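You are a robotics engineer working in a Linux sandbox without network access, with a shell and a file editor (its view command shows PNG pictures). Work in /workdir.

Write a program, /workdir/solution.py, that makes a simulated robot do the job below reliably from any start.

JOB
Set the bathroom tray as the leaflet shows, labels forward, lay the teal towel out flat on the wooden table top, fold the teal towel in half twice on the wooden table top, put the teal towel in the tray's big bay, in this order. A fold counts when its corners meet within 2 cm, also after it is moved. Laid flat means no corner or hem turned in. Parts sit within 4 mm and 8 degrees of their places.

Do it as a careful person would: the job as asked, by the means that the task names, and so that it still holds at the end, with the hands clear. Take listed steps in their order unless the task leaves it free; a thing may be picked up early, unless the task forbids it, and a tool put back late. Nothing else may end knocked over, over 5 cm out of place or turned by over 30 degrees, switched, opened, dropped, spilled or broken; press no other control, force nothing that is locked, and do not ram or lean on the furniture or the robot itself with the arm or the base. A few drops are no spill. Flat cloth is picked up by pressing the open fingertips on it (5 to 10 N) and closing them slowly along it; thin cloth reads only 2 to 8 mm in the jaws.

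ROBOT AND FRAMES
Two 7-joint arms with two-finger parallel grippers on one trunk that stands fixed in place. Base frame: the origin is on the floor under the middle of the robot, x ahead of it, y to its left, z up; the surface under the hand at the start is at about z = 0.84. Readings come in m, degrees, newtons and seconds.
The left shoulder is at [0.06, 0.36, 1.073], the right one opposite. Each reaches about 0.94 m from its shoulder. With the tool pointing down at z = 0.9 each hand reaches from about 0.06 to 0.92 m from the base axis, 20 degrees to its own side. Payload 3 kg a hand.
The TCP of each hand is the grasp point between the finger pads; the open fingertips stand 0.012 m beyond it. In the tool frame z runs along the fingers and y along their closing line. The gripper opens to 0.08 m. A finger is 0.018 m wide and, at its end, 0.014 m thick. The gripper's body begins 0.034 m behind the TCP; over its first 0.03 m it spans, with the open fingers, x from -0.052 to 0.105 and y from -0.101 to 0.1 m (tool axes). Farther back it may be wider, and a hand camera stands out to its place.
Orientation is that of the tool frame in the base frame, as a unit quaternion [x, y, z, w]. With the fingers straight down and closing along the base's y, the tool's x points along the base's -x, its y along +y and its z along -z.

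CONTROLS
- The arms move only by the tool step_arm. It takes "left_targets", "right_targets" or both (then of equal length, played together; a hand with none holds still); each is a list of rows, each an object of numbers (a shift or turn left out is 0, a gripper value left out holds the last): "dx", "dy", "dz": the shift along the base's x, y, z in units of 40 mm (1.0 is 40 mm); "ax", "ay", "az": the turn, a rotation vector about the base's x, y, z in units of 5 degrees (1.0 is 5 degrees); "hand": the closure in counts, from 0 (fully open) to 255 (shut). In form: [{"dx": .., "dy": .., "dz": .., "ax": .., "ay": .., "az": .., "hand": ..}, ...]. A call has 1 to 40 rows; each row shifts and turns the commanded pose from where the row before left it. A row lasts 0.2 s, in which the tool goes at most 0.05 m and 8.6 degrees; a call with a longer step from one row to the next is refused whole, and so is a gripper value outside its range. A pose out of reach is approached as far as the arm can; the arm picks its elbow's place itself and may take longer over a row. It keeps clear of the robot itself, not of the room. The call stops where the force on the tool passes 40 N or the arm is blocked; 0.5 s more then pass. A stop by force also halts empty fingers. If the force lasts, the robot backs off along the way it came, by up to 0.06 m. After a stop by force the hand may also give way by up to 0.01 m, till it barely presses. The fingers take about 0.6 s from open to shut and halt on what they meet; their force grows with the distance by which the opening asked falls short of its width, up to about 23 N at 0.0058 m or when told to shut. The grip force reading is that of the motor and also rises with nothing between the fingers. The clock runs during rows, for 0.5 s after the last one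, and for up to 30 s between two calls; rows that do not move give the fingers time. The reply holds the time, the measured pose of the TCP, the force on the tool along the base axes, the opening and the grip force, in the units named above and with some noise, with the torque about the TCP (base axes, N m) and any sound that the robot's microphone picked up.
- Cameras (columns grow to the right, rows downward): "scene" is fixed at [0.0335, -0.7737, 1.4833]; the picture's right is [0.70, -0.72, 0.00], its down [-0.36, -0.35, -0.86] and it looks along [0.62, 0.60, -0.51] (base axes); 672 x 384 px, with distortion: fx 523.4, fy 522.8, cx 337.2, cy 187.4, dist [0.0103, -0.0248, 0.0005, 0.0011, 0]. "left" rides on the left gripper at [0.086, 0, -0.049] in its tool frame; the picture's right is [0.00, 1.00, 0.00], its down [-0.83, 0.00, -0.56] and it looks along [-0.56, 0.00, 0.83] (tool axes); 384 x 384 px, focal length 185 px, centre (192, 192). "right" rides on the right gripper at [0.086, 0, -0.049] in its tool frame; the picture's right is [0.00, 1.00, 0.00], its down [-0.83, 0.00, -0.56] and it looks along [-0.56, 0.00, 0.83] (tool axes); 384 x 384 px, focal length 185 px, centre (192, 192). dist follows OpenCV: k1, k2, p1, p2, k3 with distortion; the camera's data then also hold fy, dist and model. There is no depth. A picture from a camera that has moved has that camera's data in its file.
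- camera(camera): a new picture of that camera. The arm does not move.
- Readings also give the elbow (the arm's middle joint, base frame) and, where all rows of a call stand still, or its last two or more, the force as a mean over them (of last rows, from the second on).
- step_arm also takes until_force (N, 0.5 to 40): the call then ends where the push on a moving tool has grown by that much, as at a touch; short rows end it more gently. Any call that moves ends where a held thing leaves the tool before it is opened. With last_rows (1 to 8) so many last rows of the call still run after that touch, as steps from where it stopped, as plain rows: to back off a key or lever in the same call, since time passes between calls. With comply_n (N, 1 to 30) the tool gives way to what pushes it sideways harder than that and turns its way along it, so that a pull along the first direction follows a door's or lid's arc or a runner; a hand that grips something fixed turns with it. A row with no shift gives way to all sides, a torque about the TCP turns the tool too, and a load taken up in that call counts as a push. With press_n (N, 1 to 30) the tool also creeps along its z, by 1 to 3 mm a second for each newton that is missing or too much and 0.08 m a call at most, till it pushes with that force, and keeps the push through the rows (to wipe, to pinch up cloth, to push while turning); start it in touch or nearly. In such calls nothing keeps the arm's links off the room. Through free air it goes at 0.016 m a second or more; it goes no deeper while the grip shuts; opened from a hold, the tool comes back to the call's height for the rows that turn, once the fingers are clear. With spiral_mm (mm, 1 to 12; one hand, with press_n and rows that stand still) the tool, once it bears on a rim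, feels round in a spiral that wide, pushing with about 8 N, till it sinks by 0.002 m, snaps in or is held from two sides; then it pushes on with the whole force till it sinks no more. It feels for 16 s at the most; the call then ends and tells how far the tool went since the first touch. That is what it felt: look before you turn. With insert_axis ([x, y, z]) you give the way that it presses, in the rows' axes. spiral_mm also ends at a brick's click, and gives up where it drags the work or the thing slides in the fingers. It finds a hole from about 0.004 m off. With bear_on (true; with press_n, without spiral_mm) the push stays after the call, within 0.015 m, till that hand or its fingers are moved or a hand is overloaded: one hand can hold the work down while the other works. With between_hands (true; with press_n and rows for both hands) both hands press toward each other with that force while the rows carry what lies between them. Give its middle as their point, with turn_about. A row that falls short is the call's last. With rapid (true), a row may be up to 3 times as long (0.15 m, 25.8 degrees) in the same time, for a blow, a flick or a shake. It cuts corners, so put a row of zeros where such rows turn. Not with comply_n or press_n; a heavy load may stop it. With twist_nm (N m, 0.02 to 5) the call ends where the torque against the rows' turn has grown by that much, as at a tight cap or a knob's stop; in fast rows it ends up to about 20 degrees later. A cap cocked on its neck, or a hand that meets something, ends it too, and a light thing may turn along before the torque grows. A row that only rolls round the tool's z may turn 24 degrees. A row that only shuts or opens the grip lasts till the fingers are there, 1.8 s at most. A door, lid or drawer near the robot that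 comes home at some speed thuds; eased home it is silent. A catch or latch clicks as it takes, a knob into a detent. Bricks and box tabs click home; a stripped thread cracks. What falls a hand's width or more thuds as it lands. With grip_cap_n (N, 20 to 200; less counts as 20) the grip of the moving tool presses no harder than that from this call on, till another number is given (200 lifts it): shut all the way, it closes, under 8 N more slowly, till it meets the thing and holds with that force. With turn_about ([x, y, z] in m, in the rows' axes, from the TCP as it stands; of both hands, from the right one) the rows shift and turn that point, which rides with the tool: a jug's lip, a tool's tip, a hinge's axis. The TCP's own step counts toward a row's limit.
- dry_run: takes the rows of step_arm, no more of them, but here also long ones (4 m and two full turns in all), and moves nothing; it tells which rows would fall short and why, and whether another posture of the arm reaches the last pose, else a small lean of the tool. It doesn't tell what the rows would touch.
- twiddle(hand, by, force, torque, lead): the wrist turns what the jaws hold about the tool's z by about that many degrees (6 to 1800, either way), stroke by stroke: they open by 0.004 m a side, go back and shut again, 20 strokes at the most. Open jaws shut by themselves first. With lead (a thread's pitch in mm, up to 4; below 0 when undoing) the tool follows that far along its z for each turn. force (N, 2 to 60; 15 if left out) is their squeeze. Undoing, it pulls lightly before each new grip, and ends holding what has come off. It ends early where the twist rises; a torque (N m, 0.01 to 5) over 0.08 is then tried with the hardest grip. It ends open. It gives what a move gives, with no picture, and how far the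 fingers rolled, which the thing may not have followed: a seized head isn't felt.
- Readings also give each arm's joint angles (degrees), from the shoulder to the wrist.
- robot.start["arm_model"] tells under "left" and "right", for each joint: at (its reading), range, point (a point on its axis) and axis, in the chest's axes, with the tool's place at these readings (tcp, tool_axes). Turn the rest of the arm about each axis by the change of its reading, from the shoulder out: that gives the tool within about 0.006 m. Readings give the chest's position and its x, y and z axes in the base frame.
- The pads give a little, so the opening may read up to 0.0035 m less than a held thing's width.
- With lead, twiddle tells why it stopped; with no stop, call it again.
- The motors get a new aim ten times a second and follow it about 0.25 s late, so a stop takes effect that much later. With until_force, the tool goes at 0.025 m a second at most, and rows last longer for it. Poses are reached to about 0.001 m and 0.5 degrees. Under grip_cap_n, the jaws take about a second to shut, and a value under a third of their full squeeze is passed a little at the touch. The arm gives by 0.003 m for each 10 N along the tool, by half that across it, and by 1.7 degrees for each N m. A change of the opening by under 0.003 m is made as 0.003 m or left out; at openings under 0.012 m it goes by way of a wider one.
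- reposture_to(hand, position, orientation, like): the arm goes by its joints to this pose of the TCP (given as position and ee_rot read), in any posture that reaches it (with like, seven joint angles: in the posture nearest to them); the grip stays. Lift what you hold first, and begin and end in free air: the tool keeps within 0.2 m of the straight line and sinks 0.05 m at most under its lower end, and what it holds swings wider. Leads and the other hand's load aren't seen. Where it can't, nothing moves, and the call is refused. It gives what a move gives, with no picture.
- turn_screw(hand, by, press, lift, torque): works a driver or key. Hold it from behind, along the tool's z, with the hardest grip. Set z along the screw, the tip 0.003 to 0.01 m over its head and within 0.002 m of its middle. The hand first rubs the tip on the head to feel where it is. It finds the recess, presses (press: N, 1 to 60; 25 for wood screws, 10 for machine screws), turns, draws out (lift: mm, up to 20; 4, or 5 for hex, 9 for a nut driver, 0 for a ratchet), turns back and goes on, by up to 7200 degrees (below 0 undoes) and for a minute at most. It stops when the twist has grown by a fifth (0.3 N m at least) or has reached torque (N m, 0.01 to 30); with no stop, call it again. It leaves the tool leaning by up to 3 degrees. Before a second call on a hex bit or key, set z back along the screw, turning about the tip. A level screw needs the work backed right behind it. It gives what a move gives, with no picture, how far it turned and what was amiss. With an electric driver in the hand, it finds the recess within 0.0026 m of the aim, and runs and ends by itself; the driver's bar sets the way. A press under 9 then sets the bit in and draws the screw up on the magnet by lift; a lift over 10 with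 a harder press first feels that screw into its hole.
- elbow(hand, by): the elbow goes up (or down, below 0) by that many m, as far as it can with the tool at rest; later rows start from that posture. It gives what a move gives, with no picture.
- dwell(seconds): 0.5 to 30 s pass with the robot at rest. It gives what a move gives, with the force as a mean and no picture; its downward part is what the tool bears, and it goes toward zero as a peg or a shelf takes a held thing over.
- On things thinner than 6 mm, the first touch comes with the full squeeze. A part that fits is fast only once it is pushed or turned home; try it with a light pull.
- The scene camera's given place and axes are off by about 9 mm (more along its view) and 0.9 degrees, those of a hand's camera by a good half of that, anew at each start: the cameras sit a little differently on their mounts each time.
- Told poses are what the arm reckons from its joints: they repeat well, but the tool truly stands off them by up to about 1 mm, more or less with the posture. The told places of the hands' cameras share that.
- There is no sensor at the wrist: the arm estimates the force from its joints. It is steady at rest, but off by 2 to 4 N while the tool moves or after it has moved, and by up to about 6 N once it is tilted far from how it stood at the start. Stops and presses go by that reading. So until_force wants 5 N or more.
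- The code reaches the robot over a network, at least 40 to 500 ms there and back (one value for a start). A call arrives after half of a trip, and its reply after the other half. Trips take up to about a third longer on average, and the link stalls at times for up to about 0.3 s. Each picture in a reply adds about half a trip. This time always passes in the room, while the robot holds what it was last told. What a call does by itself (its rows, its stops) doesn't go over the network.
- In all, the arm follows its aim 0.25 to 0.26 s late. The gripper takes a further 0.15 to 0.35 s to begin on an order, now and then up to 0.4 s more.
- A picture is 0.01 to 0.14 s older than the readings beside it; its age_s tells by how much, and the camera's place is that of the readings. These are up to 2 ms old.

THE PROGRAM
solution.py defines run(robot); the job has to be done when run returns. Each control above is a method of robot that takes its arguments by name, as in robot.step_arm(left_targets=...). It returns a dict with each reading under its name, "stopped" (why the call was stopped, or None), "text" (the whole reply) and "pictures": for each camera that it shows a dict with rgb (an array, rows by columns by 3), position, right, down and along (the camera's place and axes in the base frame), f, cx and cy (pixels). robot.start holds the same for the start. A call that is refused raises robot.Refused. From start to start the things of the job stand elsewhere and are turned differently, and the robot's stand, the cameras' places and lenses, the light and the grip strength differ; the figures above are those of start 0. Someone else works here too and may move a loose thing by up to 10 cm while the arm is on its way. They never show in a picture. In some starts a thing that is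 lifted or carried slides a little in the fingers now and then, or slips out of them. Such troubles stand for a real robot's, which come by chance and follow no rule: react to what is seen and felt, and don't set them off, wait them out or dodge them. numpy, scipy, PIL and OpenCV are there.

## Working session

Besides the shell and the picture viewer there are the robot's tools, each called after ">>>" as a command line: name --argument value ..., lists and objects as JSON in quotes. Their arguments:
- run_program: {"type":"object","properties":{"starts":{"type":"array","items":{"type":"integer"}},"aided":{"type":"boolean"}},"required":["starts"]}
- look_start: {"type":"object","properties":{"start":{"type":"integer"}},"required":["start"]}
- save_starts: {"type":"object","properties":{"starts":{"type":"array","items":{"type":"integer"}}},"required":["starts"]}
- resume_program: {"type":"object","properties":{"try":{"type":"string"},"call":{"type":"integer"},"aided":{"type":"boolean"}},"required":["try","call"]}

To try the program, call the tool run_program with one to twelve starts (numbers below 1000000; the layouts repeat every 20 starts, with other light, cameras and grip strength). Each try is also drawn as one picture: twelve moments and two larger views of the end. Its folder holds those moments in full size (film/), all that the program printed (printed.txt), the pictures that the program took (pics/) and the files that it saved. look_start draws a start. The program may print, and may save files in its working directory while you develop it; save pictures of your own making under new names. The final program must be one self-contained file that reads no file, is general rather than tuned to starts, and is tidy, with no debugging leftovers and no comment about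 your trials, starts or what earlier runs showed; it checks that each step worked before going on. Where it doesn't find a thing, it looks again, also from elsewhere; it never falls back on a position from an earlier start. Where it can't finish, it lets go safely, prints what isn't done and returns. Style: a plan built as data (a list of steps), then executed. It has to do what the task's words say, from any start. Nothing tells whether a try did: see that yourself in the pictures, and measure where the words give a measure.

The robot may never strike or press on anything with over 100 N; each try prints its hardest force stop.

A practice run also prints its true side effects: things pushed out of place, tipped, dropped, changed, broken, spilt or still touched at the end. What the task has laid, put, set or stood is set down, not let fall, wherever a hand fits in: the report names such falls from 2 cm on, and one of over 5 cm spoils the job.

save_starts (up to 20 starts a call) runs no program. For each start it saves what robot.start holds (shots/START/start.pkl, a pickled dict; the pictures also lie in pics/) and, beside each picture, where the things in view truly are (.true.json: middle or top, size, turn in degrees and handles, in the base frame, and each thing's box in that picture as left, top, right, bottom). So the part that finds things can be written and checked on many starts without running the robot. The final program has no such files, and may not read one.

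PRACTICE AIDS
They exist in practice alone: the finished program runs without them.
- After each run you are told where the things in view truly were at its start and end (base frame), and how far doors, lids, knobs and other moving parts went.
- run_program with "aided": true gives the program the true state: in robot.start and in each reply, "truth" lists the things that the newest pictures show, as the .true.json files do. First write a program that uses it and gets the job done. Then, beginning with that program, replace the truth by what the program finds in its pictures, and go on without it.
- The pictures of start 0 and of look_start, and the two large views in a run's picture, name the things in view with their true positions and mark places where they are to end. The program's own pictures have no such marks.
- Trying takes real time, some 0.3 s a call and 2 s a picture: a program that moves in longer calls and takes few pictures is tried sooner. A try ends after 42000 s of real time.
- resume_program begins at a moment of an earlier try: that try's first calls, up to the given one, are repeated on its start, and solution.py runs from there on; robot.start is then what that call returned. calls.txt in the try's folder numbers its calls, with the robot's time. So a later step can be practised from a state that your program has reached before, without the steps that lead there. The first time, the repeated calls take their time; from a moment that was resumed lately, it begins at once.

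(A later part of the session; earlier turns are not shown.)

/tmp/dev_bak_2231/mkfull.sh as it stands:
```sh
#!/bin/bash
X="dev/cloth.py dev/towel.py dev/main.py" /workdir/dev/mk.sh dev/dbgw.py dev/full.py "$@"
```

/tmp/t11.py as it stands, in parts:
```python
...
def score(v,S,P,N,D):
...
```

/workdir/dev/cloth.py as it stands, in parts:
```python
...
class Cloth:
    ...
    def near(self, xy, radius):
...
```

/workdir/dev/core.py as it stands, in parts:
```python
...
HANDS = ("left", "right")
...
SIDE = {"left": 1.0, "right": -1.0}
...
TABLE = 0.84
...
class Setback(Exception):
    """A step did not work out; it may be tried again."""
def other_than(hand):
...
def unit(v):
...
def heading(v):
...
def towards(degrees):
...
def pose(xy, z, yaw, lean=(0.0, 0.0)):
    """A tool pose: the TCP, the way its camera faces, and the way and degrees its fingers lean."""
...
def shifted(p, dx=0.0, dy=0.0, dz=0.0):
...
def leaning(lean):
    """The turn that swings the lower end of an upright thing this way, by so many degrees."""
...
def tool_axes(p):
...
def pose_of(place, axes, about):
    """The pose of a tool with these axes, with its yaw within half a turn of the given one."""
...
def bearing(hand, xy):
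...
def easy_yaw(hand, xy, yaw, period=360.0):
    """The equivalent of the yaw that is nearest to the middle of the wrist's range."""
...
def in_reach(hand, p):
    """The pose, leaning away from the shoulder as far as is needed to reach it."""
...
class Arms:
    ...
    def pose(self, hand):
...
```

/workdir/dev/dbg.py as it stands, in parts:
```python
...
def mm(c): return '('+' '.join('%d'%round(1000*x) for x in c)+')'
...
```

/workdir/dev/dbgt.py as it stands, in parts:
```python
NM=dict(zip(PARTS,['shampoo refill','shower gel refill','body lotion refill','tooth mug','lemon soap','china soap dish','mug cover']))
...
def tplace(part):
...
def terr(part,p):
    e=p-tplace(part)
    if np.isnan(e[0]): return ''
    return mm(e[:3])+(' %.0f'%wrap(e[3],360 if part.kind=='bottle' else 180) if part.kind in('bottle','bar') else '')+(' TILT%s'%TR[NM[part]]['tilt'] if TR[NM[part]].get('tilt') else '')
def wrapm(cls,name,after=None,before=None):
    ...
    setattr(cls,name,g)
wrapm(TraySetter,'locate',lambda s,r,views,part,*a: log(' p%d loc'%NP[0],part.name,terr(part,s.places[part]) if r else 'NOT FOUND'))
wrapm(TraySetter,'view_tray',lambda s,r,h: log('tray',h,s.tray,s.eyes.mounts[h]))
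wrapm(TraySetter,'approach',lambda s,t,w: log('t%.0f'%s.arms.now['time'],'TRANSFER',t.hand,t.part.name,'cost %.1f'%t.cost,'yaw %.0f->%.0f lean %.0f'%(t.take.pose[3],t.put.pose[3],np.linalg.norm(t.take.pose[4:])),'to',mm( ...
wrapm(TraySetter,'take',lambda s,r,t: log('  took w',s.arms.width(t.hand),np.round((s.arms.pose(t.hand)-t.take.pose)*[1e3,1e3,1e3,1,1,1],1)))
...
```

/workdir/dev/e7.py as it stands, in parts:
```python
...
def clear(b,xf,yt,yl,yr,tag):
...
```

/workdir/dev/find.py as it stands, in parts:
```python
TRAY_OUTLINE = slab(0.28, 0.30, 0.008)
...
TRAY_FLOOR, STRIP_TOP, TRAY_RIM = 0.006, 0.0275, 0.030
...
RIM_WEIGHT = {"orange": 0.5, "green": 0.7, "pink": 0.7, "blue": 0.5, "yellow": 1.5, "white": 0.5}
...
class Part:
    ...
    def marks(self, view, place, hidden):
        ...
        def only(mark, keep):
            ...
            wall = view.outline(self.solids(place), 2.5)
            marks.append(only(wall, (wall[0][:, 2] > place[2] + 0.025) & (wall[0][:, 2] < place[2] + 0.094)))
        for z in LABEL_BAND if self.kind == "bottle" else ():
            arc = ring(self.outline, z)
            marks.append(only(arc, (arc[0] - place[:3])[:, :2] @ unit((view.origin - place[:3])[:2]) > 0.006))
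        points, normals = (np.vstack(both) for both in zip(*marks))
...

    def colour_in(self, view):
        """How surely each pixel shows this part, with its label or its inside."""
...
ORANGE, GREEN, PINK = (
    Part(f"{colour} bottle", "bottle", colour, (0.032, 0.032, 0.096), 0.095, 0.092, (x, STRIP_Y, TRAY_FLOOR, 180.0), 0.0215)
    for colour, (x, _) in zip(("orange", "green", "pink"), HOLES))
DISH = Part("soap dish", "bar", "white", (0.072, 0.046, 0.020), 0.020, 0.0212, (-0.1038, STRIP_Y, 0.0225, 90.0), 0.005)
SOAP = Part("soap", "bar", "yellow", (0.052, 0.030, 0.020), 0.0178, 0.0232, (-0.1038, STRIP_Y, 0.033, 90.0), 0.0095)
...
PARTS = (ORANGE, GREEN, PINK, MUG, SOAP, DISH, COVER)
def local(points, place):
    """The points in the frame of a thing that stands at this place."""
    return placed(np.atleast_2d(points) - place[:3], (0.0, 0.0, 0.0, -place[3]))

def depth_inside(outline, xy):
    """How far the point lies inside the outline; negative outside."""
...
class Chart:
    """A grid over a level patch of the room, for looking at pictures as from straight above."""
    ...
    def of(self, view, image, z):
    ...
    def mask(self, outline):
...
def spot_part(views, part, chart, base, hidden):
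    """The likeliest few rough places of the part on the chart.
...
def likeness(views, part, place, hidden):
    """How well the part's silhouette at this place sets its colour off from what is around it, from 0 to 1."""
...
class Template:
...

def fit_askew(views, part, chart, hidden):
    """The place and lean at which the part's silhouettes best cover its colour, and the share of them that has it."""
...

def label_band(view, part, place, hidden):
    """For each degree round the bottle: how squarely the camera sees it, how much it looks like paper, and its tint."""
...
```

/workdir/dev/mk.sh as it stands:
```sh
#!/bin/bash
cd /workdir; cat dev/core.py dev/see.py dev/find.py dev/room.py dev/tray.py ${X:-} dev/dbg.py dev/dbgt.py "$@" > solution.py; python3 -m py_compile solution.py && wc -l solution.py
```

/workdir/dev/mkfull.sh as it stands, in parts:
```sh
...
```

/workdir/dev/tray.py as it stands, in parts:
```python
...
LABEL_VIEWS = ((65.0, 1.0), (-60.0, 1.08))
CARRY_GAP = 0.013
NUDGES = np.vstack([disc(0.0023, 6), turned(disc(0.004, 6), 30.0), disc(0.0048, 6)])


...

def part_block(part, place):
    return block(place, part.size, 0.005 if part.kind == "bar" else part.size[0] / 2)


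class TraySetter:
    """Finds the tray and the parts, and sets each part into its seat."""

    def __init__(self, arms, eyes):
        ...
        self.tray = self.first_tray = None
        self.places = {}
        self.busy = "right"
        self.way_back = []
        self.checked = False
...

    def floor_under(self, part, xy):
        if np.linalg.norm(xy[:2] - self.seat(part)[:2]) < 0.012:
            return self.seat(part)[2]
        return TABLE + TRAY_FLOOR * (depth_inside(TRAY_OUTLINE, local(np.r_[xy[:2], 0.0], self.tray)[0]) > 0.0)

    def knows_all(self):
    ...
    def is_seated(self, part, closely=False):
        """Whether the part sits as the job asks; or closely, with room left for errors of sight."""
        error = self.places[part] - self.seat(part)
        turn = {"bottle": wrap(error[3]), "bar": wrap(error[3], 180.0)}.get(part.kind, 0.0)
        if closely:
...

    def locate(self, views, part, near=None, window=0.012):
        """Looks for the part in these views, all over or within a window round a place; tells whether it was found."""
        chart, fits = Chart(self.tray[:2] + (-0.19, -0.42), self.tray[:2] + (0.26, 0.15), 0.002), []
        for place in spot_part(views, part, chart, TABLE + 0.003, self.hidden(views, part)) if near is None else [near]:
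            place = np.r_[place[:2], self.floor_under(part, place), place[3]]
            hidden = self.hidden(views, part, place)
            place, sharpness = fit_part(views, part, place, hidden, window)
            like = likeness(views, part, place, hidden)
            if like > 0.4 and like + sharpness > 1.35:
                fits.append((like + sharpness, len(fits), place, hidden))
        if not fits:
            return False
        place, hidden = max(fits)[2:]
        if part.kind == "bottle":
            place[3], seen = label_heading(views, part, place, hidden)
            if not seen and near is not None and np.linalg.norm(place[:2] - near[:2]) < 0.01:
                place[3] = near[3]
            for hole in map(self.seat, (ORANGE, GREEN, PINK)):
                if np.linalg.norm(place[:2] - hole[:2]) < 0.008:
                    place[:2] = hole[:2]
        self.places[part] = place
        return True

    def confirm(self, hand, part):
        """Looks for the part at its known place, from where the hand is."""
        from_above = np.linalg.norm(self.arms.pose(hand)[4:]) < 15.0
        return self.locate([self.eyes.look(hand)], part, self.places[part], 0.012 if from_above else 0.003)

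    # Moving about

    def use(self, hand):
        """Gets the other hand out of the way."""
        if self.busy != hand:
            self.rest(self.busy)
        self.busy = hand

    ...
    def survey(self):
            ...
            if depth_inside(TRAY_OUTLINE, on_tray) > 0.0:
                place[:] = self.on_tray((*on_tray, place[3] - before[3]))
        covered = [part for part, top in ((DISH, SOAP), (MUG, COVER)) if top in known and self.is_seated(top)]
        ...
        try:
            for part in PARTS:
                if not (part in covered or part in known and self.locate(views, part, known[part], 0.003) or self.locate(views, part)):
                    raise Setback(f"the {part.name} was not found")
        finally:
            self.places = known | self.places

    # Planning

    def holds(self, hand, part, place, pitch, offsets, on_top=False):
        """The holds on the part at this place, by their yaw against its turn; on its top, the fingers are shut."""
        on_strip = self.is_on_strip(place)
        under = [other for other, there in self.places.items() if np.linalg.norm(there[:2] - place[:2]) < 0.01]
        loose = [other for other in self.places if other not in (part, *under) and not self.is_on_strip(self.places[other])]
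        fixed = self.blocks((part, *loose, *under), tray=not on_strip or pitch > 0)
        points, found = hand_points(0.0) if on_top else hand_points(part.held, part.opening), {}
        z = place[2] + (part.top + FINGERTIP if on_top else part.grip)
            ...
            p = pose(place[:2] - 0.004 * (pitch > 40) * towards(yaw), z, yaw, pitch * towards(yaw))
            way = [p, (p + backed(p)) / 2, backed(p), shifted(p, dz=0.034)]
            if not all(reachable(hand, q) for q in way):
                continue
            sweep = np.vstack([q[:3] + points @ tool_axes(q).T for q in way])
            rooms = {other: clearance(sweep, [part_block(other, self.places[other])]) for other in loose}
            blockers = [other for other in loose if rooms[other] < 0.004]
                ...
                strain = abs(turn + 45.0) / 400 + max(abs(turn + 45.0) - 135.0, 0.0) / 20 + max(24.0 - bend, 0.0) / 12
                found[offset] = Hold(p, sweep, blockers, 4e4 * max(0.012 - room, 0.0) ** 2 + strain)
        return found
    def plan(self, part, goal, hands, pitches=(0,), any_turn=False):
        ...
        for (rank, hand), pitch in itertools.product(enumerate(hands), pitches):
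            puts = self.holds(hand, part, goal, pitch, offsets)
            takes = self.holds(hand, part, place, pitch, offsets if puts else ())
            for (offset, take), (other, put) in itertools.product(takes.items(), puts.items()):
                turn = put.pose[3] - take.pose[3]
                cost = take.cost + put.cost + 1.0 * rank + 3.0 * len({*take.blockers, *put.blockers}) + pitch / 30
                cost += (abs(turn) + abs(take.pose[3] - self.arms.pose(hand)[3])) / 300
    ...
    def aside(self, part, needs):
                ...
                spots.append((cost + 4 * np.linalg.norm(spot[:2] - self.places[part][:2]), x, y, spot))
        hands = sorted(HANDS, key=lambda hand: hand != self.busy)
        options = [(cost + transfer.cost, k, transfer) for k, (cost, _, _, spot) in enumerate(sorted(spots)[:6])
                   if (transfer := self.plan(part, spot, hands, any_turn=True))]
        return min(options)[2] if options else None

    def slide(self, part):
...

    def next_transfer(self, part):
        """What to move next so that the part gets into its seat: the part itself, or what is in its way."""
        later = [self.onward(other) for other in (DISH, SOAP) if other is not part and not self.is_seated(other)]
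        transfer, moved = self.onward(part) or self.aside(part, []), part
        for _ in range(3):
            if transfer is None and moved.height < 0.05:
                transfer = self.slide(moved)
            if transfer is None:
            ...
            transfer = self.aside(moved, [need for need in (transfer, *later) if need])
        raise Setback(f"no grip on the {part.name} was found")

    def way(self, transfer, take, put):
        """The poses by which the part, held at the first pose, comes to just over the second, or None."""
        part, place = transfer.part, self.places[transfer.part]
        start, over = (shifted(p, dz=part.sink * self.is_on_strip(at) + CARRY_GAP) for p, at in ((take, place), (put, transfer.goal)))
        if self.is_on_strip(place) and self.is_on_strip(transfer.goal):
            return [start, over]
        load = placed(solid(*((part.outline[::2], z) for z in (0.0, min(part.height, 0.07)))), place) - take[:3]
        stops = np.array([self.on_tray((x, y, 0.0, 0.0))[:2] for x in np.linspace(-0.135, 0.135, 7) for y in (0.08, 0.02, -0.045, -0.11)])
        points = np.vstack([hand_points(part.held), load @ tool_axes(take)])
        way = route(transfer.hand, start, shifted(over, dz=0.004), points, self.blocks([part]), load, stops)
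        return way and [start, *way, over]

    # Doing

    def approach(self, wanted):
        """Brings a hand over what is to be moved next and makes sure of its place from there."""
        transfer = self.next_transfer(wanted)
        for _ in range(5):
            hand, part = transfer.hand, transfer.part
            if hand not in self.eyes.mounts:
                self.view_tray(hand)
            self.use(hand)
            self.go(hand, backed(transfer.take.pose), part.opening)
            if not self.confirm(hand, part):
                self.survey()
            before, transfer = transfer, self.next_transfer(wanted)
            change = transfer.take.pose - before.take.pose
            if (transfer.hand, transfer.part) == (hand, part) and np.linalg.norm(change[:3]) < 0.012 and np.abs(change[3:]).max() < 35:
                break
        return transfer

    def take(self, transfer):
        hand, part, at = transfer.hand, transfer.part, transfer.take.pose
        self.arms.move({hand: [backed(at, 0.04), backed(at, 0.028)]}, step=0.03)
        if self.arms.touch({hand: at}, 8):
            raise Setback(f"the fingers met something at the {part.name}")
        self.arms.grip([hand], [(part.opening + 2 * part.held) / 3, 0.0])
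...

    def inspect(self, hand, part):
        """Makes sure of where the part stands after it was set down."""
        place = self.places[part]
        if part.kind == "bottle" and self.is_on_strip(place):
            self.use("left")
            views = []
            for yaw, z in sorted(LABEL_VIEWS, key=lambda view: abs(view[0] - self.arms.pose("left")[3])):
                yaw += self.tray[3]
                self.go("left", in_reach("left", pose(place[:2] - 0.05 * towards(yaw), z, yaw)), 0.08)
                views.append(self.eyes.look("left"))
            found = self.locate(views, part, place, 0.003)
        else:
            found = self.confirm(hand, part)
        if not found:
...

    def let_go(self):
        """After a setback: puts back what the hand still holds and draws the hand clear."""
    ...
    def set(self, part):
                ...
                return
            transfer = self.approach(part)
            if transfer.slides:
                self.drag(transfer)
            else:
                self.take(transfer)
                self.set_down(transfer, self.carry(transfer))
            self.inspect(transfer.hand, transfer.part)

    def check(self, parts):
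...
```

```bash
cd /workdir; sed -n '1,/if __name__/p' dev/t_label.py | head -14; nproc; cat > dev/t_askew.py <<'E'
exec(open('/workdir/dev/t_label.py').read().split("if __name__")[0])
log=lambda *a:0
import builtins; print=builtins.print
def surveys(d):
    fs=sorted(glob.glob(d+'/p*.pkl')); P=[pickle.load(open(f,'rb')) for f in fs]; k=0
    while k+3<len(P):
        if all(p['caller']=='view_tray' and p['hand']=='left' for p in P[k:k+4]): yield fs[k:k+4]; k+=4
        else: k+=1
def one(job):
    d,fs=job; out=[]
    m=[l for l in open(d+'/log.txt') if l.startswith('tray left')][0]; mount=np.array(eval(re.findall(r'\[[^\]]*\]',m)[1]))
    TR.clear(); views=[loadp(f)[0] for f in fs]
    for v in views: v.set_mount(mount)
    T=TraySetter(None,None); T.tray=T.first_tray=np.array(eval(re.findall(r'\[[^\]]*\]',m)[0]))
    T.places={q:tplace(q) for q in PARTS if np.isfinite(tplace(q)[0]) and TR[NM[q]].get('tilt',0)<15}
    chart=Chart(T.tray[:2] + (-0.19, -0.42), T.tray[:2] + (0.26, 0.15), 0.002)
    for q in PARTS:
        t=TR.get(NM[q])
        if t is None or (q in T.places and T.is_on_strip(T.places[q]) and not ALL): continue
        t0=time.time(); pl,c=fit_askew(views,q,chart,T.hidden(views,q)); mid=placed(np.array([[0,0,q.height/2]]),pl)[0]
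        out.append((q.name,d[-3:]+fs[0][-8:-4],np.linalg.norm(pl[4:]),t.get('tilt',0),1e3*(mid-t['centre']),c,time.time()-t0,heading(-pl[4:]),t['yaw']))
    return out
ALL=len(sys.argv)>3
import multiprocessing as mp
jobs=[(d,fs) for d in sorted(glob.glob('/workdir/runs/0%s'%sys.argv[1])) for fs in list(surveys(d))[:int(sys.argv[2])]]
R=sum(mp.Pool(2).map(one,jobs),[])
for q in PARTS:
    r=[x for x in R if x[0]==q.name and x[3]<10]
    if r: print(q.name,len(r),'tilt',np.round(np.percentile([x[2] for x in r],[50,90,100])),'xy',np.round(np.percentile([np.linalg.norm(x[4][:2]) for x in r],[50,100])),'z',np.round(np.percentile([x[4][2] for x in r],[0,50,100])),'cover',np.round(np.percentile([x[5] for x in r],[0,50,100]),2),'t %.1f'%np.mean([x[6] for x in r]))
for x in R:
    if x[3]>=10 or abs(x[2]-x[3])>12: print(x[0],x[1],'tilt %.0f true %.0f'%x[2:4],np.round(x[4]),'c %.2f'%x[5],'head %.0f yaw %.0f'%x[7:9])
E
dev/mkfull.sh; time python3 dev/t_askew.py '35_*' 3 2>&1 | tail -30
```

```text
import os,sys,glob; os.makedirs('/tmp/m_start0',exist_ok=True); os.chdir('/tmp/m_start0')
exec(open('/workdir/solution.py').read())
def loadp(f):
    p=pickle.load(open(f,'rb')); TR.clear(); TR.update(p['truth']); return View(p,p['tcp'],p['axes'],p['width'],p['mount']),p
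import re
def cases():
    for d in sorted(glob.glob('/workdir/runs/0%s_*'%sys.argv[1])):
        for l in open(d+'/log.txt'):
            m=re.match(r' p(\d+) loc (\w+) bottle \(',l)
            if m:
                f=d+'/p%03d.pkl'%int(m[1]); v,p=loadp(f)
                if p['caller']=='confirm': yield f,v,{'orange':ORANGE,'green':GREEN,'pink':PINK}[m[2]]
if __name__=='__main__':
2
1976 solution.py
soap dish 10 tilt [19. 32. 32.] xy [1. 3.] z [-4. -0.  6.] cover [0.92 0.98 1.05] t 0.7
mug cover 10 tilt [11. 47. 48.] xy [2. 4.] z [0. 3. 6.] cover [0.67 0.95 1.01] t 0.4
orange bottle 603p001 tilt 112 true 0 [-19. -11.   6.] c 0.92 head -150 yaw 2
pink bottle 603p001 tilt 181 true 0 [ 1. -2. -7.] c 0.59 head 170 yaw -70
soap dish 603p001 tilt 16 true 0 [ 0. -3. -1.] c 1.05 head 94 yaw -10
pink bottle 603p016 tilt 136 true 0 [12. -1. 46.] c 1.21 head 152 yaw -91
orange bottle 607p001 tilt 165 true 0 [-6.  1. 12.] c 0.22 head -21 yaw -60
pink bottle 607p001 tilt 174 true 0 [ 0. -2.  1.] c 0.75 head -110 yaw -154
soap 607p001 tilt 80 true 0 [ 0. -1.  2.] c 0.97 head 174 yaw -102
soap dish 607p001 tilt 27 true 0 [ 1. -2.  6.] c 1.01 head -94 yaw -10
mug cover 607p001 tilt 13 true 0 [ 1. -1.  4.] c 0.96 head -157 yaw -90
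green bottle 607p016 tilt 173 true 0 [ -1.  -5. -12.] c 0.37 head -80 yaw -88
pink bottle 607p016 tilt 175 true 0 [-1.  1.  6.] c 0.55 head -66 yaw -154
mug 607p016 tilt 20 true 0 [  3.  -7. -20.] c 0.49 head 90 yaw -105
soap dish 607p016 tilt 21 true 0 [ 2. -3.  2.] c 1.02 head 23 yaw -10
mug cover 607p016 tilt 13 true 0 [ 0. -2.  3.] c 0.92 head -157 yaw -90
orange bottle 608p001 tilt 80 true 0 [ 20. -72.  70.] c 0.71 head -63 yaw -60
green bottle 608p001 tilt 182 true 0 [  0.   1. -10.] c 0.33 head 164 yaw 22
soap dish 608p001 tilt 32 true 0 [0. 1. 4.] c 0.99 head -92 yaw -10
soap dish 608p022 tilt 32 true 0 [1. 1. 3.] c 0.92 head -95 yaw -10
soap 616p001 tilt 64 true 0 [-0.  2.  4.] c 0.95 head 173 yaw -102
soap dish 616p001 tilt 23 true 0 [-0. -1. -1.] c 0.98 head -100 yaw -10
pink bottle 616p016 tilt 176 true 0 [ 1.  2. -1.] c 0.71 head -77 yaw -92
mug 616p016 tilt 71 true 68 [-1.  3. -1.] c 1.10 head -32 yaw -70
soap dish 616p016 tilt 17 true 0 [1. 1. 0.] c 0.98 head 17 yaw -10
mug cover 616p016 tilt 47 true 0 [-0.  4.  6.] c 0.67 head 121 yaw -90
pink bottle 616p021 tilt 178 true 0 [ 2. -1. -2.] c 0.68 head -89 yaw -92
mug 616p021 tilt 68 true 68 [-0.  2. -2.] c 1.11 head -32 yaw -70
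soap dish 616p021 tilt 18 true 0 [ 1. -0. -2.] c 0.97 head 29 yaw -10
mug cover 616p021 tilt 48 true 0 [-0.  4.  4.] c 0.68 head 112 yaw -90
real	0m29.269s
user	0m47.624s
sys	0m4.131s
```

```bash
cd /workdir; python3 - <<'E'
def sub(f,a,b,n=1):
    s=open(f).read(); assert s.count(a)>=1,(f,a); assert n==0 or s.count(a)==n,(f,a,s.count(a)); open(f,'w').write(s.replace(a,b))
F='dev/find.py'
s=open(F).read(); i=s.index('def fit_askew'); j=s.index('def label_band')
s=s[:i]+'''def climb(score, place, part, scales):
    """Shifts the part and turns it about its middle, in ever smaller steps, while its score rises."""
    steps, best = np.diag([0.001, 0.001, 0.001, 2.0 * (part.kind == "bar"), 2.0, 2.0]), score(place)
    middle = np.array([[0.0, 0.0, part.height / 2]])
    for scale, step in itertools.product(scales, np.vstack([steps, -steps])):
        while True:
            moved = place + scale * step
            moved[:3] += scale * step[:3] + (placed(middle, place) - placed(middle, moved))[0]
            if np.linalg.norm(moved[4:]) > 105.0 or (value := score(moved)) <= best:
                break
            place, best = moved, value
    return best, tuple(place)


def sunk(part, place):
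    """How deep the part would reach into the table."""
    return max(TABLE - np.vstack(part.solids(place))[:, 2].min(), 0.0)


def spot_askew(views, part, chart, hidden):
    """The few places and leans at which the part's silhouettes best cover its colour."""
    own, whole = ([np.where(mask, np.nan, colour(view)) for view, mask in zip(views, hidden)]
                  for colour in (lambda view: view.colour(part.colour), part.colour_in))
    gains = [np.nan_to_num(2.0 * image - 1.0) / (part.size[0] * max(part.size[1:]) * len(views) * view.focal ** 2) for view, image in zip(views, whole)]
    heights = TABLE + np.arange(0.012, 0.055, 0.008)
    body = ndimage.gaussian_filter([np.mean([np.nan_to_num(chart.of(view, image, z), nan=0.3) for view, image in zip(views, own)], 0)
                                    for z in heights], (0, 5, 5))

    def cover(place):
        solids = part.solids(place)
        return sum(gain[view.mask(*solids)].sum() * np.sum((view.origin - middle) ** 2) for view, gain in zip(views, gains)) - 30 * sunk(part, place)

    found, tilts = [], (45.0, 88.0) if part.height > 0.05 else (25.0,)
    while len(found) < 6 and body.max() > 0.3:
        level, *index = np.unravel_index(body.argmax(), body.shape)
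        middle = np.r_[chart.place(index), heights[level]]
        body[:, np.linalg.norm(chart.xy - middle[:2], axis=2) < 0.08] = 0.0
        starts = [np.r_[middle - leaning(tilt * towards(angle))[:, 2] * part.height / 2, 1.5 * angle, tilt * towards(angle)]
                  for tilt in tilts for angle in range(0, 360, 45)]
        found += sorted(climb(cover, start, part, (8, 4, 2)) for start in starts)[-3:]
    return [np.array(place) for _, place in sorted(found)[-3:]]


def fit_askew(views, part, place, hidden):
    """Like fit_part, for a part that may lean or lie any way."""
    for scales in ((2, 1, 1), (1, 0.5, 0.5)):
        template, origin = Template(views, part, place, hidden), place

        def scores(moved):
            return np.ravel(template.scores(lambda points: placed(local(points, origin), moved)[None]))

        place = np.array(climb(lambda moved: scores(moved) @ (1.0, RIM_WEIGHT[part.colour]) - 30 * sunk(part, moved), place, part, scales)[1])
    return place, scores(place)[0]


'''+s[j:]
open(F,'w').write(s)
sub(F,'''    return placed(np.atleast_2d(points) - place[:3], (0.0, 0.0, 0.0, -place[3]))''','''    points = np.atleast_2d(points) - place[:3]
    return placed(points @ leaning(place[4:]) if is_askew(place) else points, (0.0, 0.0, 0.0, -place[3]))''')
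sub(F,"only(wall, (wall[0][:, 2] > place[2] + 0.025) & (wall[0][:, 2] < place[2] + 0.094))","only(wall, np.abs(local(wall[0], place)[:, 2] - 0.0595) < 0.0345)")
sub(F,"(arc[0] - place[:3])[:, :2] @ unit((view.origin - place[:3])[:2]) > 0.006","local(arc[0], place)[:, :2] @ unit(local(view.origin, place)[0, :2]) > 0.006")
s=open('dev/t_askew.py').read()
i=s.index("        t0=time.time()"); j=s.index("    return out")
s=s[:i]+'''        t0=time.time(); hid=T.hidden(views,q); C=[]; U=[(0,0,0)]
        for pl in spot_askew(views,q,chart,hid):
            pl,sh=fit_askew(views,q,pl,hid); lk=likeness(views,q,pl,hid); C.append((lk+sh,lk,tuple(pl)))
        for pl in spot_part(views, q, chart, TABLE + 0.003, hid):
            pl = np.r_[pl[:2], T.floor_under(q, pl), pl[3]]; h=T.hidden(views,q,pl); pl,sh=fit_part(views,q,pl,h); lk=likeness(views,q,pl,hid); U.append((lk+sh,lk,tuple(pl)))
        if not C: continue
        c,lk,pl=max(C); pl=np.array(pl); mid=placed(np.array([[0,0,q.height/2]]),pl)[0]
        out.append((q.name,d[-3:]+fs[0][-8:-4],np.linalg.norm(pl[4:]),t.get('tilt',0),1e3*(mid-t['centre']),c-max(U)[0],time.time()-t0,heading(-pl[4:]),t['yaw'],c,lk,*max(U)[:2]))
'''+s[j:]
s=s.replace("'cover'","'gain'").replace("if x[3]>=10 or abs(x[2]-x[3])>12: print","if x[3]>=10 or x[2]>12 and x[5]>-.05: print").replace("'c %.2f'%x[5],'head %.0f yaw %.0f'%x[7:9]","'gain %.2f'%x[5],'head %.0f yaw %.0f askew %.2f/%.2f up %.2f/%.2f'%x[7:]")
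open('dev/t_askew.py','w').write(s)
E
dev/mkfull.sh; time python3 dev/t_askew.py '35_*' 3 2>&1 | tail -30
```

```text
2000 solution.py
orange bottle 4 tilt [ 85. 102. 105.] xy [ 95. 242.] z [  3.  25. 129.] gain [-1.57 -1.47 -1.22] t 4.0
green bottle 10 tilt [2. 3. 4.] xy [2. 3.] z [-1.  0.  2.] gain [-0.03 -0.    0.02] t 2.9
pink bottle 10 tilt [  2.  96. 103.] xy [ 2. 49.] z [-23.   2.   5.] gain [-0.71 -0.03  0.03] t 3.1
mug 8 tilt [ 2. 12. 25.] xy [ 3. 21.] z [0. 2. 9.] gain [-0.4  -0.    0.01] t 2.1
soap 10 tilt [1. 2. 2.] xy [1. 2.] z [-2. -1.  0.] gain [-0.    0.01  0.05] t 2.5
soap dish 10 tilt [5. 7. 8.] xy [2. 3.] z [-1.  1.  3.] gain [0.01 0.04 0.09] t 3.4
mug cover 10 tilt [4. 5. 5.] xy [2. 2.] z [-0.  1.  2.] gain [0.01 0.03 0.06] t 2.3
mug 616p016 tilt 104 true 68 [-2.  1. -3.] gain 1.01 head 146 yaw -70 askew 2.37/0.95 up 1.36/0.58
mug 616p021 tilt 105 true 68 [-2.  2. -2.] gain 1.01 head 146 yaw -70 askew 2.38/0.94 up 1.37/0.59
real	1m45.102s
user	2m58.244s
sys	0m1.439s
```

```bash
cd /workdir; python3 - <<'E'
def sub(f,a,b,n=1):
    s=open(f).read(); assert s.count(a)>=1,(f,a); assert n==0 or s.count(a)==n,(f,a,s.count(a)); open(f,'w').write(s.replace(a,b))
F='dev/find.py'
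s=open(F).read(); i=s.index('def spot_askew'); j=s.index('def fit_askew')
s=s[:i]+'''def spot_askew(views, part, chart, hidden):
    """The few places and leans at which the part's silhouettes best cover its colour."""
    own = [np.where(mask, np.nan, view.colour(part.colour)) for view, mask in zip(views, hidden)]
    coats = [np.maximum(image, part.colour_in(view)) if part.kind == "bottle" else image for view, image in zip(views, own)]
    gains = [np.nan_to_num(2.0 * coat - 1.0) / (part.size[0] * max(part.size[1:]) * len(views)) for coat in coats]
    heights = TABLE + np.arange(0.012, 0.055, 0.008)
    layers = [np.mean([np.nan_to_num(chart.of(view, image, z), nan=0.3) for view, image in zip(views, own)], 0) for z in heights]
    body, found = ndimage.gaussian_filter(layers, (0, 5, 5)), []

    def cover(place):
        areas = [gain[part.coat(view, place)].sum() * (np.linalg.norm(view.origin - middle) / view.focal) ** 2 for view, gain in zip(views, gains)]
        return sum(areas) - 30 * sunk(part, place)

    while len(found) < 3 and body.max() > 0.3:
        level, *index = np.unravel_index(body.argmax(), body.shape)
        middle = np.r_[chart.place(index), heights[level]]
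        body[:, np.linalg.norm(chart.xy - middle[:2], axis=2) < 0.07] = 0.0
        starts = [np.r_[middle - leaning(tilt * towards(angle))[:, 2] * part.height / 2, 1.5 * angle, tilt * towards(angle)]
                  for tilt in ((45.0, 88.0) if part.height > 0.05 else (25.0,)) for angle in range(0, 360, 45)]
        found.append(np.array(max(climb(cover, start, part, (8, 4, 2, 1)) for start in starts)[1]))
    return found


'''+s[j:]
open(F,'w').write(s)
sub(F,'''    def colour_in(self, view):''','''    def coat(self, view, place):
        """The pixels that show the part's outside."""
        covered = view.mask(*self.solids(place))
        if self.kind == "cup" and local(view.origin, place)[0, 2] > self.height:
            covered &= ~view.mask(placed(solid((disc(0.0232), self.height)), place))
        return covered

    def colour_in(self, view):''')

T='dev/tray.py'
sub(T,'''def part_block(part, place):
    return block(''','''def part_block(part, place):
    if is_askew(place):
        frame = np.r_[place[:3], heading(place[4:])]
        corners = local(np.vstack(part.solids(place)), frame)
        low, size = corners.min(0), np.ptp(corners, axis=0)
        return block((*placed(np.array([low + size * (0.5, 0.5, 0.0)]), frame)[0], frame[3]), size, 0.005)
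    return block(''')
sub(T,'''        error = self.places[part] - self.seat(part)
''','''        if is_askew(self.places[part]):
            return False
        error = self.places[part] - self.seat(part)
''')
s=open(T).read(); i=s.index('    def locate('); j=s.index('    def confirm(')
s=s[:i]+'''    def locate(self, views, part, near=None, window=0.012):
        """Looks for the part in these views, within a window round a place or all over, also askew; tells whether it was found."""
        chart, fits = Chart(self.tray[:2] + (-0.19, -0.42), self.tray[:2] + (0.26, 0.2), 0.002), []
        others = self.hidden(views, part)
        for place in spot_part(views, part, chart, TABLE + 0.003, others) if near is None else [near]:
            place = np.r_[place[:2], self.floor_under(part, place), place[3]]
            hidden = self.hidden(views, part, place)
            place, sharpness = fit_part(views, part, place, hidden, window)
            fits.append((likeness(views, part, place, hidden), sharpness, place, hidden))
        if near is None and (part in self.handled or all(like < 0.6 for like, *_ in fits)):
            for place in spot_askew(views, part, chart, others):
                place, sharpness = fit_askew(views, part, place, others)
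                if np.linalg.norm(place[4:]) > 12.0 or place[2] - self.floor_under(part, place) > 0.012:
                    fits.append((likeness(views, part, place, others), sharpness - ASKEW_DOUBT, place, others))
        fits = [fit for fit in fits if fit[0] > 0.4 and fit[0] + fit[1] > 1.35]
        if not fits:
            return False
        place, hidden = max(fits, key=lambda fit: fit[0] + fit[1])[2:]
        if is_askew(place) and part.kind != "bar":
            place[3] = heading(place[4:])
        elif part.kind == "bottle":
            place[3], seen = label_heading(views, part, place, hidden)
            if not seen and near is not None and np.linalg.norm(place[:2] - near[:2]) < 0.01:
                place[3] = near[3]
            for hole in map(self.seat, (ORANGE, GREEN, PINK)):
                if np.linalg.norm(place[:2] - hole[:2]) < 0.008:
                    place[:2] = hole[:2]
        self.places[part] = place
        return True

'''+s[j:]
open(T,'w').write(s)
sub(T,"CARRY_GAP = 0.013\n","CARRY_GAP = 0.013\nASKEW_DOUBT = 0.12\n")
sub(T,"        self.places = {}\n        self.busy","        self.places = {}\n        self.unsure = set()\n        self.busy")
sub(T,"(part in self.handled or all(like < 0.6 for like, *_ in fits))","(part in self.unsure or all(like < 0.7 for like, *_ in fits))")
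sub(T,'''        if self.busy != hand:
            self.rest(self.busy)
        self.busy = hand''','''        self.rest(other_than(hand))
        self.busy = hand''')
sub(T,'''                place[:] = self.on_tray((*on_tray, place[3] - before[3]))''','''                place[:4] = self.on_tray((*on_tray, place[3] - before[3]))''')
sub(T,'''            for part in PARTS:
                if not (part in covered or part in known and self.locate(views, part, known[part], 0.003) or self.locate(views, part)):
                    raise Setback(f"the {part.name} was not found")
        finally:
            self.places = known | self.places
''','''            for part in PARTS:
                if part in known and part not in (*covered, *self.unsure):
                    self.locate(views, part, known[part], 0.003)
            for part in PARTS:
                if part not in self.places and not self.locate(views, part):
                    raise Setback(f"the {part.name} was not found")
        finally:
            self.places = known | self.places
        self.unsure = {part for part, place in self.places.items() if is_askew(place)}
''')
sub(T,'''        on_strip = self.is_on_strip(place)
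        under = [other for other, there in self.places.items() if np.linalg.norm(there[:2] - place[:2]) < 0.01]
''','''        under = [other for other, there in self.places.items() if np.linalg.norm(there[:2] - place[:2]) < 0.01]
''')
sub(T,'''        fixed = self.blocks((part, *loose, *under), tray=not on_strip or pitch > 0)
''','''        fixed = self.blocks((part, *loose, *under), tray=not self.is_on_strip(place) or pitch != 0 or is_askew(place))
''')
sub(T,'''            way = [p, (p + backed(p)) / 2, backed(p), shifted(p, dz=0.034)]
            if not all(reachable(hand, q) for q in way):
                continue
            sweep = np.vstack([q[:3] + points @ tool_axes(q).T for q in way])
''','''            if is_askew(place):
                p = leaned_with(hand, p, place)
            way = [p, (p + backed(p)) / 2, backed(p), shifted(p, dz=0.034)]
            if np.linalg.norm(p[4:]) > 66.0 or not all(reachable(hand, q) for q in way):
                continue
            sweep = np.vstack([q[:3] + points @ tool_axes(q).T for q in way])
            if sweep[:, 2].min() < self.floor_under(part, p, seat=False) + 0.001:
                continue
''')
sub(T,'''    def floor_under(self, part, xy):
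        if np.linalg.norm(xy[:2] - self.seat(part)[:2]) < 0.012:
            return self.seat(part)[2]
        return TABLE + TRAY_FLOOR * (depth_inside(TRAY_OUTLINE, local(np.r_[xy[:2], 0.0], self.tray)[0]) > 0.0)
''','''    def ground(self, xy):
        return TABLE + TRAY_FLOOR * (depth_inside(TRAY_OUTLINE, local(np.r_[xy[:2], 0.0], self.tray)[0]) > 0.0)

    def floor_under(self, part, xy):
        return self.seat(part)[2] if np.linalg.norm(xy[:2] - self.seat(part)[:2]) < 0.012 else self.ground(xy)
''')
sub(T,"self.floor_under(part, p, seat=False)","self.ground(p)")
sub(T,'''def part_block(part, place):''','''def leaned_with(hand, p, place):
    """The pose of a hand that holds an upright part, when the part lies askew at this place instead."""
    turn = leaning(place[4:])
    return pose_of(place[:3] + turn @ (p[:3] - place[:3]), turn @ tool_axes(p), easy_yaw(hand, place, bearing(hand, place) - 45.0 * SIDE[hand]))


def part_block(part, place):''')
sub(T,"easy_yaw(hand, place, bearing(hand, place) - 45.0 * SIDE[hand]))","easy_yaw(hand, place, p[3]))")
E
grep -n "0.004 \* (pitch" dev/tray.py; sed -n '/def plan/,/def slide/p' dev/tray.py | head -5
```

```text
258:            p = pose(place[:2] - 0.004 * (pitch > 40) * towards(yaw), z, yaw, pitch * towards(yaw))
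    def plan(self, part, goal, hands, pitches=(0,), any_turn=False):
        """The best transfer of the part to the goal, or None."""
        place, options = self.places[part], []
        offsets = (0, 180) if part.kind == "bar" else range(0, 360, 15)
        for (rank, hand), pitch in itertools.product(enumerate(hands), pitches):
```

```bash
cd /workdir; python3 - <<'E'
def sub(f,a,b,n=1):
    s=open(f).read(); assert s.count(a)>=1,(f,a); assert n==0 or s.count(a)==n,(f,a,s.count(a)); open(f,'w').write(s.replace(a,b))
def cut(f,a,b,new):
    s=open(f).read(); i=s.index(a); j=s.index(b,i) if b else len(s); open(f,'w').write(s[:i]+new+s[j:])
T='dev/tray.py'
cut(T,'    def locate(','    # Moving about','''    def fits(self, views, part, places, window):
        """For each rough place: the part's likeness there, the sharpness of its edges, its fitted place and what hides it."""
        for place in places:
            place = np.r_[place[:2], self.floor_under(part, place), place[3]]
            hidden = self.hidden(views, part, place)
            place, sharpness = fit_part(views, part, place, hidden, window)
            yield likeness(views, part, place, hidden), sharpness, place, hidden

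    def adopt(self, views, part, fits, turn=None):
        """Takes the best fit for the part's place, if it is good enough. A label that is not seen keeps the given turn."""
        fits = [fit for fit in fits if fit[0] > 0.4 and fit[0] + fit[1] > 1.35]
        if not fits:
            return False
        place, hidden = max(fits, key=lambda fit: fit[0] + fit[1])[2:]
        if is_askew(place) and part.kind != "bar":
            place[3] = heading(place[4:])
        elif part.kind == "bottle":
            facing, seen = label_heading(views, part, place, hidden)
            place[3] = facing if seen or turn is None else turn
            for hole in map(self.seat, (ORANGE, GREEN, PINK)):
                if np.linalg.norm(place[:2] - hole[:2]) < 0.008:
                    place[:2] = hole[:2]
        self.places[part] = place
        return True

    def locate(self, views, part, near, window=0.003):
        """Looks for the part within a window round this place; tells whether it was found."""
        return self.adopt(views, part, self.fits(views, part, [near], window), near[3])

    def search(self, views, part, last):
        """Looks for the part all over and where it last was, and askew too if it may have fallen; tells whether it was found."""
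        chart, hidden = Chart(self.tray[:2] + (-0.19, -0.42), self.tray[:2] + (0.26, 0.2), 0.002), self.hidden(views, part)
        fits = list(self.fits(views, part, spot_part(views, part, chart, TABLE + 0.003, hidden), 0.012))
        if last is not None:
            fits += self.fits(views, part, [last], 0.003)
        if last is not None or all(like < 0.6 for like, *_ in fits):
            for place in spot_askew(views, part, chart, hidden):
                place, sharpness = fit_askew(views, part, place, hidden)
                if np.linalg.norm(place[4:]) > 12.0 or place[2] - self.floor_under(part, place) > 0.012:
                    fits.append((likeness(views, part, place, hidden), sharpness - ASKEW_DOUBT, place, hidden))
        return self.adopt(views, part, fits)

    def confirm(self, hand, part):
        """Looks for the part at its known place, from where the hand is."""
        from_above = np.linalg.norm(self.arms.pose(hand)[4:]) < 15.0
        return self.locate([self.eyes.look(hand)], part, self.places[part], 0.012 if from_above else 0.003)

''')
sub(T,"self.locate(views, part, known[part], 0.003)\n","self.locate(views, part, known[part])\n")
sub(T,"not self.locate(views, part):","not self.search(views, part, known.get(part)):")
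sub(T,"p = pose(place[:2] - 0.004 * (pitch > 40) * towards(yaw), z, yaw, pitch * towards(yaw))","p = pose(place[:2] - 0.004 * int(pitch / 41) * towards(yaw), z, yaw, pitch * towards(yaw))")
sub(T,"np.linalg.norm(p[4:]) > 66.0","np.linalg.norm(p[4:]) > 72.0")
sub(T,"""                found[offset] = Hold(p, sweep, blockers, 4e4 * max(0.012 - room, 0.0) ** 2 + strain)""","""                lean = np.linalg.norm(p[4:]) / 60 + 4.0 * abs(tool_axes(p)[2, 1])
                found[offset] = Hold(p, sweep, blockers, 4e4 * max(0.012 - room, 0.0) ** 2 + strain + lean)""")
sub(T,"""            puts = self.holds(hand, part, goal, pitch, offsets)
            takes = self.holds(hand, part, place, pitch, offsets if puts else ())
""","""            takes = self.holds(hand, part, place, pitch, offsets)
            puts = self.holds(hand, part, goal, pitch, offsets if takes else ())
""")
sub(T,"*put.blockers}) + pitch / 30","*put.blockers})")
sub(T,"""        hands = sorted(HANDS, key=lambda hand: hand != self.busy)
        options = [(cost + transfer.cost, k, transfer) for k, (cost, _, _, spot) in enumerate(sorted(spots)[:6])
                   if (transfer := self.plan(part, spot, hands, any_turn=True))]
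""","""        hands = sorted(HANDS, key=lambda hand: hand != self.busy)
        pitches, count = (RIGHTING_PITCHES, 10) if is_askew(self.places[part]) else ((0,), 6)
        options = [(cost + transfer.cost, k, transfer) for k, (cost, _, _, spot) in enumerate(sorted(spots)[:count])
                   if (transfer := self.plan(part, spot, hands, pitches, any_turn=True))]
""")
sub(T,"ASKEW_DOUBT = 0.12\n","ASKEW_DOUBT = 0.12\nRIGHTING_PITCHES = (0, 20, -20, 45, -45, -60, 68)\n")
cut(T,'    def next_transfer(','        for _ in range(3):','''    def next_transfer(self, part):
        """What to move next so that the part gets into its seat: what has tipped, the part itself, or what is in the way."""
        tipped = [other for other in PARTS if is_askew(self.places[other])]
        later = [self.onward(other) for other in (DISH, SOAP) if not (other in (part, *tipped) or self.is_seated(other))]
        moved = next(iter(tipped), part)
        transfer = (None if tipped else self.onward(part)) or self.aside(moved, [])
''')
sub(T,'''raise Setback(f"no grip on the {part.name} was found")''','''raise Setback(f"no grip on the {moved.name} was found")''')
cut(T,'    def way(','    # Doing','''    def way(self, transfer, take, put):
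        """The poses by which the part, held at the first pose, comes to just over the second, or None."""
        part, place = transfer.part, self.places[transfer.part]
        start, over = (shifted(p, *(placed(np.array([[0.0, 0.0, part.sink * self.is_on_strip(at)]]), at)[0] - at[:3] + (0.0, 0.0, CARRY_GAP)))
                       for p, at in ((take, place), (put, transfer.goal)))
        if self.is_on_strip(place) and self.is_on_strip(transfer.goal):
            return [start, over]
        load = placed(solid(*((part.outline[::2], z) for z in (0.0, min(part.height, 0.07)))), place) - take[:3]
        stops = np.array([self.on_tray((x, y, 0.0, 0.0))[:2] for x in np.linspace(-0.135, 0.135, 7) for y in (0.08, 0.02, -0.045, -0.11)])
        points, blocks = np.vstack([hand_points(part.held), load @ tool_axes(take)]), self.blocks([part])
        if is_askew(place):
            load, blocks = None, [*blocks, block(self.on_tray((0.0, 0.0, -0.1, 0.0)), (2.0, 2.0, 0.1 + TRAY_FLOOR))]
        way = route(transfer.hand, start, shifted(over, dz=0.004), points, blocks, load, stops)
        return way and [start, *way, over]

''')
cut(T,'    def approach(','    def take(','''    def approach(self, wanted):
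        """Brings a hand over what is to be moved next and makes sure of its place from there."""
        transfer, surveyed = self.next_transfer(wanted), False
        for _ in range(6):
            hand, part = transfer.hand, transfer.part
            if hand not in self.eyes.mounts:
                self.view_tray(hand)
            self.use(hand)
            self.go(hand, backed(transfer.take.pose), part.opening)
            if is_askew(self.places[part]):
                return transfer
            lost = not (self.confirm(hand, part) or surveyed)
            if lost:
                surveyed = True
                self.survey()
            before, transfer = transfer, self.next_transfer(wanted)
            change = transfer.take.pose - before.take.pose
            if not lost and (transfer.hand, transfer.part) == (hand, part) and np.linalg.norm(change[:3]) < 0.012 and np.abs(change[3:]).max() < 35:
                return transfer
        raise Setback(f"the place of the {wanted.name} stays in doubt")

''')
cut(T,'    def inspect(','    def let_go(','''    def inspect(self, hand, part):
        """Tells whether the part is found where it was set down."""
        place, views = self.places[part], []
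        if part.kind != "bottle" or not self.is_on_strip(place):
            return self.confirm(hand, part)
        self.use("left")
        for yaw, z in sorted(LABEL_VIEWS, key=lambda view: abs(view[0] - self.arms.pose("left")[3])):
            yaw += self.tray[3]
            self.go("left", in_reach("left", pose(place[:2] - 0.05 * towards(yaw), z, yaw)), 0.08)
            views.append(self.eyes.look("left"))
        return self.locate(views, part, place)

''')
sub(T,'''            transfer = self.approach(part)
            if transfer.slides:''','''            transfer = self.approach(part)
            all_upright = not self.unsure
            self.unsure.add(transfer.part)
            if transfer.slides:''')
sub(T,'''            self.inspect(transfer.hand, transfer.part)
''','''            if all_upright and self.inspect(transfer.hand, transfer.part):
                self.unsure.clear()
            else:
                self.survey()
''')
sub(T,"""            if transfer is None and moved.height < 0.05:""","""            if transfer is None and moved.height < 0.05 and moved not in tipped:""")
D='dev/dbgt.py'
sub(D,"wrapm(TraySetter,'locate',lambda s,r,views,part,*a:","wrapm(TraySetter,'adopt',lambda s,r,views,part,*a:")
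sub(D,"    e=p-tplace(part)\n","""    if is_askew(p):
        t=TR.get(NM[part],{}); return 'ASKEW %.0f to %.0f true %s err %s'%(np.linalg.norm(p[4:]),heading(-p[4:]),t.get('tilt'),mm(placed(np.array([[0,0,part.height/2]]),p)[0]-t.get('centre',0)))
    e=p-tplace(part)
""")
sub(D,"'yaw %.0f->%.0f lean %.0f'%(t.take.pose[3],t.put.pose[3],np.linalg.norm(t.take.pose[4:]))","'yaw %.0f->%.0f lean %.0f'%(t.take.pose[3],t.put.pose[3],np.linalg.norm(t.take.pose[4:]))+(' then %.0f'%np.linalg.norm(t.put.pose[4:]) if is_askew(s.places[t.part]) else '')")
E
cat dev/t_plan.py
```

```text
import os,sys,json,time; os.makedirs('/tmp/m_start0',exist_ok=True); os.chdir('/tmp/m_start0')
exec(open('/workdir/solution.py').read())
def one(L):
    TR.clear()
    for c in ['scene','right','left']:
        for t in json.load(open(f'/workdir/shots/{L}/pics/000_{c}.true.json'))['things']: TR[t['name']]=t
    T=TraySetter(type('A',(),dict(pose=staticmethod(lambda h:REST[h]))),None); T.tray=T.first_tray=np.r_[np.array(TR['wooden table top']['top'][:2])+[-0.24,0.41] if 'wooden table top' in TR else np.array(TR['teal towel']['centre'][:2])+[-.006,.397],TABLE,0]; T.places={p:tplace(p) for p in PARTS}; T.busy='left'; o='%d '%L; t0=time.time()
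    try:
      for part in (ORANGE,GREEN,PINK,DISH,SOAP,MUG,COVER):
        for i in range(8):
            if T.is_seated(part): break
            t=T.next_transfer(part); T.busy=t.hand; p=t.part
            w=[t.put.pose] if t.slides else T.way(t,t.take.pose,t.put.pose); T.places[p]=t.goal
            o+='|%s%s%s %.0f>%.0f/%.0f c%.1f h%s'%(t.hand[0],p.name[:2]+p.name[-1],'' if T.is_on_strip(t.goal) else '~' if t.slides else '*',t.take.pose[3],t.put.pose[3],np.linalg.norm(t.take.pose[4:]),t.cost,'NONE' if w is None else '%.0f'%((max(q[2] for q in w)-p.grip-TABLE)*1e3))
    except Setback as e: o+=' !!'+str(e)
    return o+' %.1fs'%(time.time()-t0)
import multiprocessing as mp
for o in mp.Pool(2).map(one,[int(a) for a in sys.argv[1:]] or range(20)): print(o)
```

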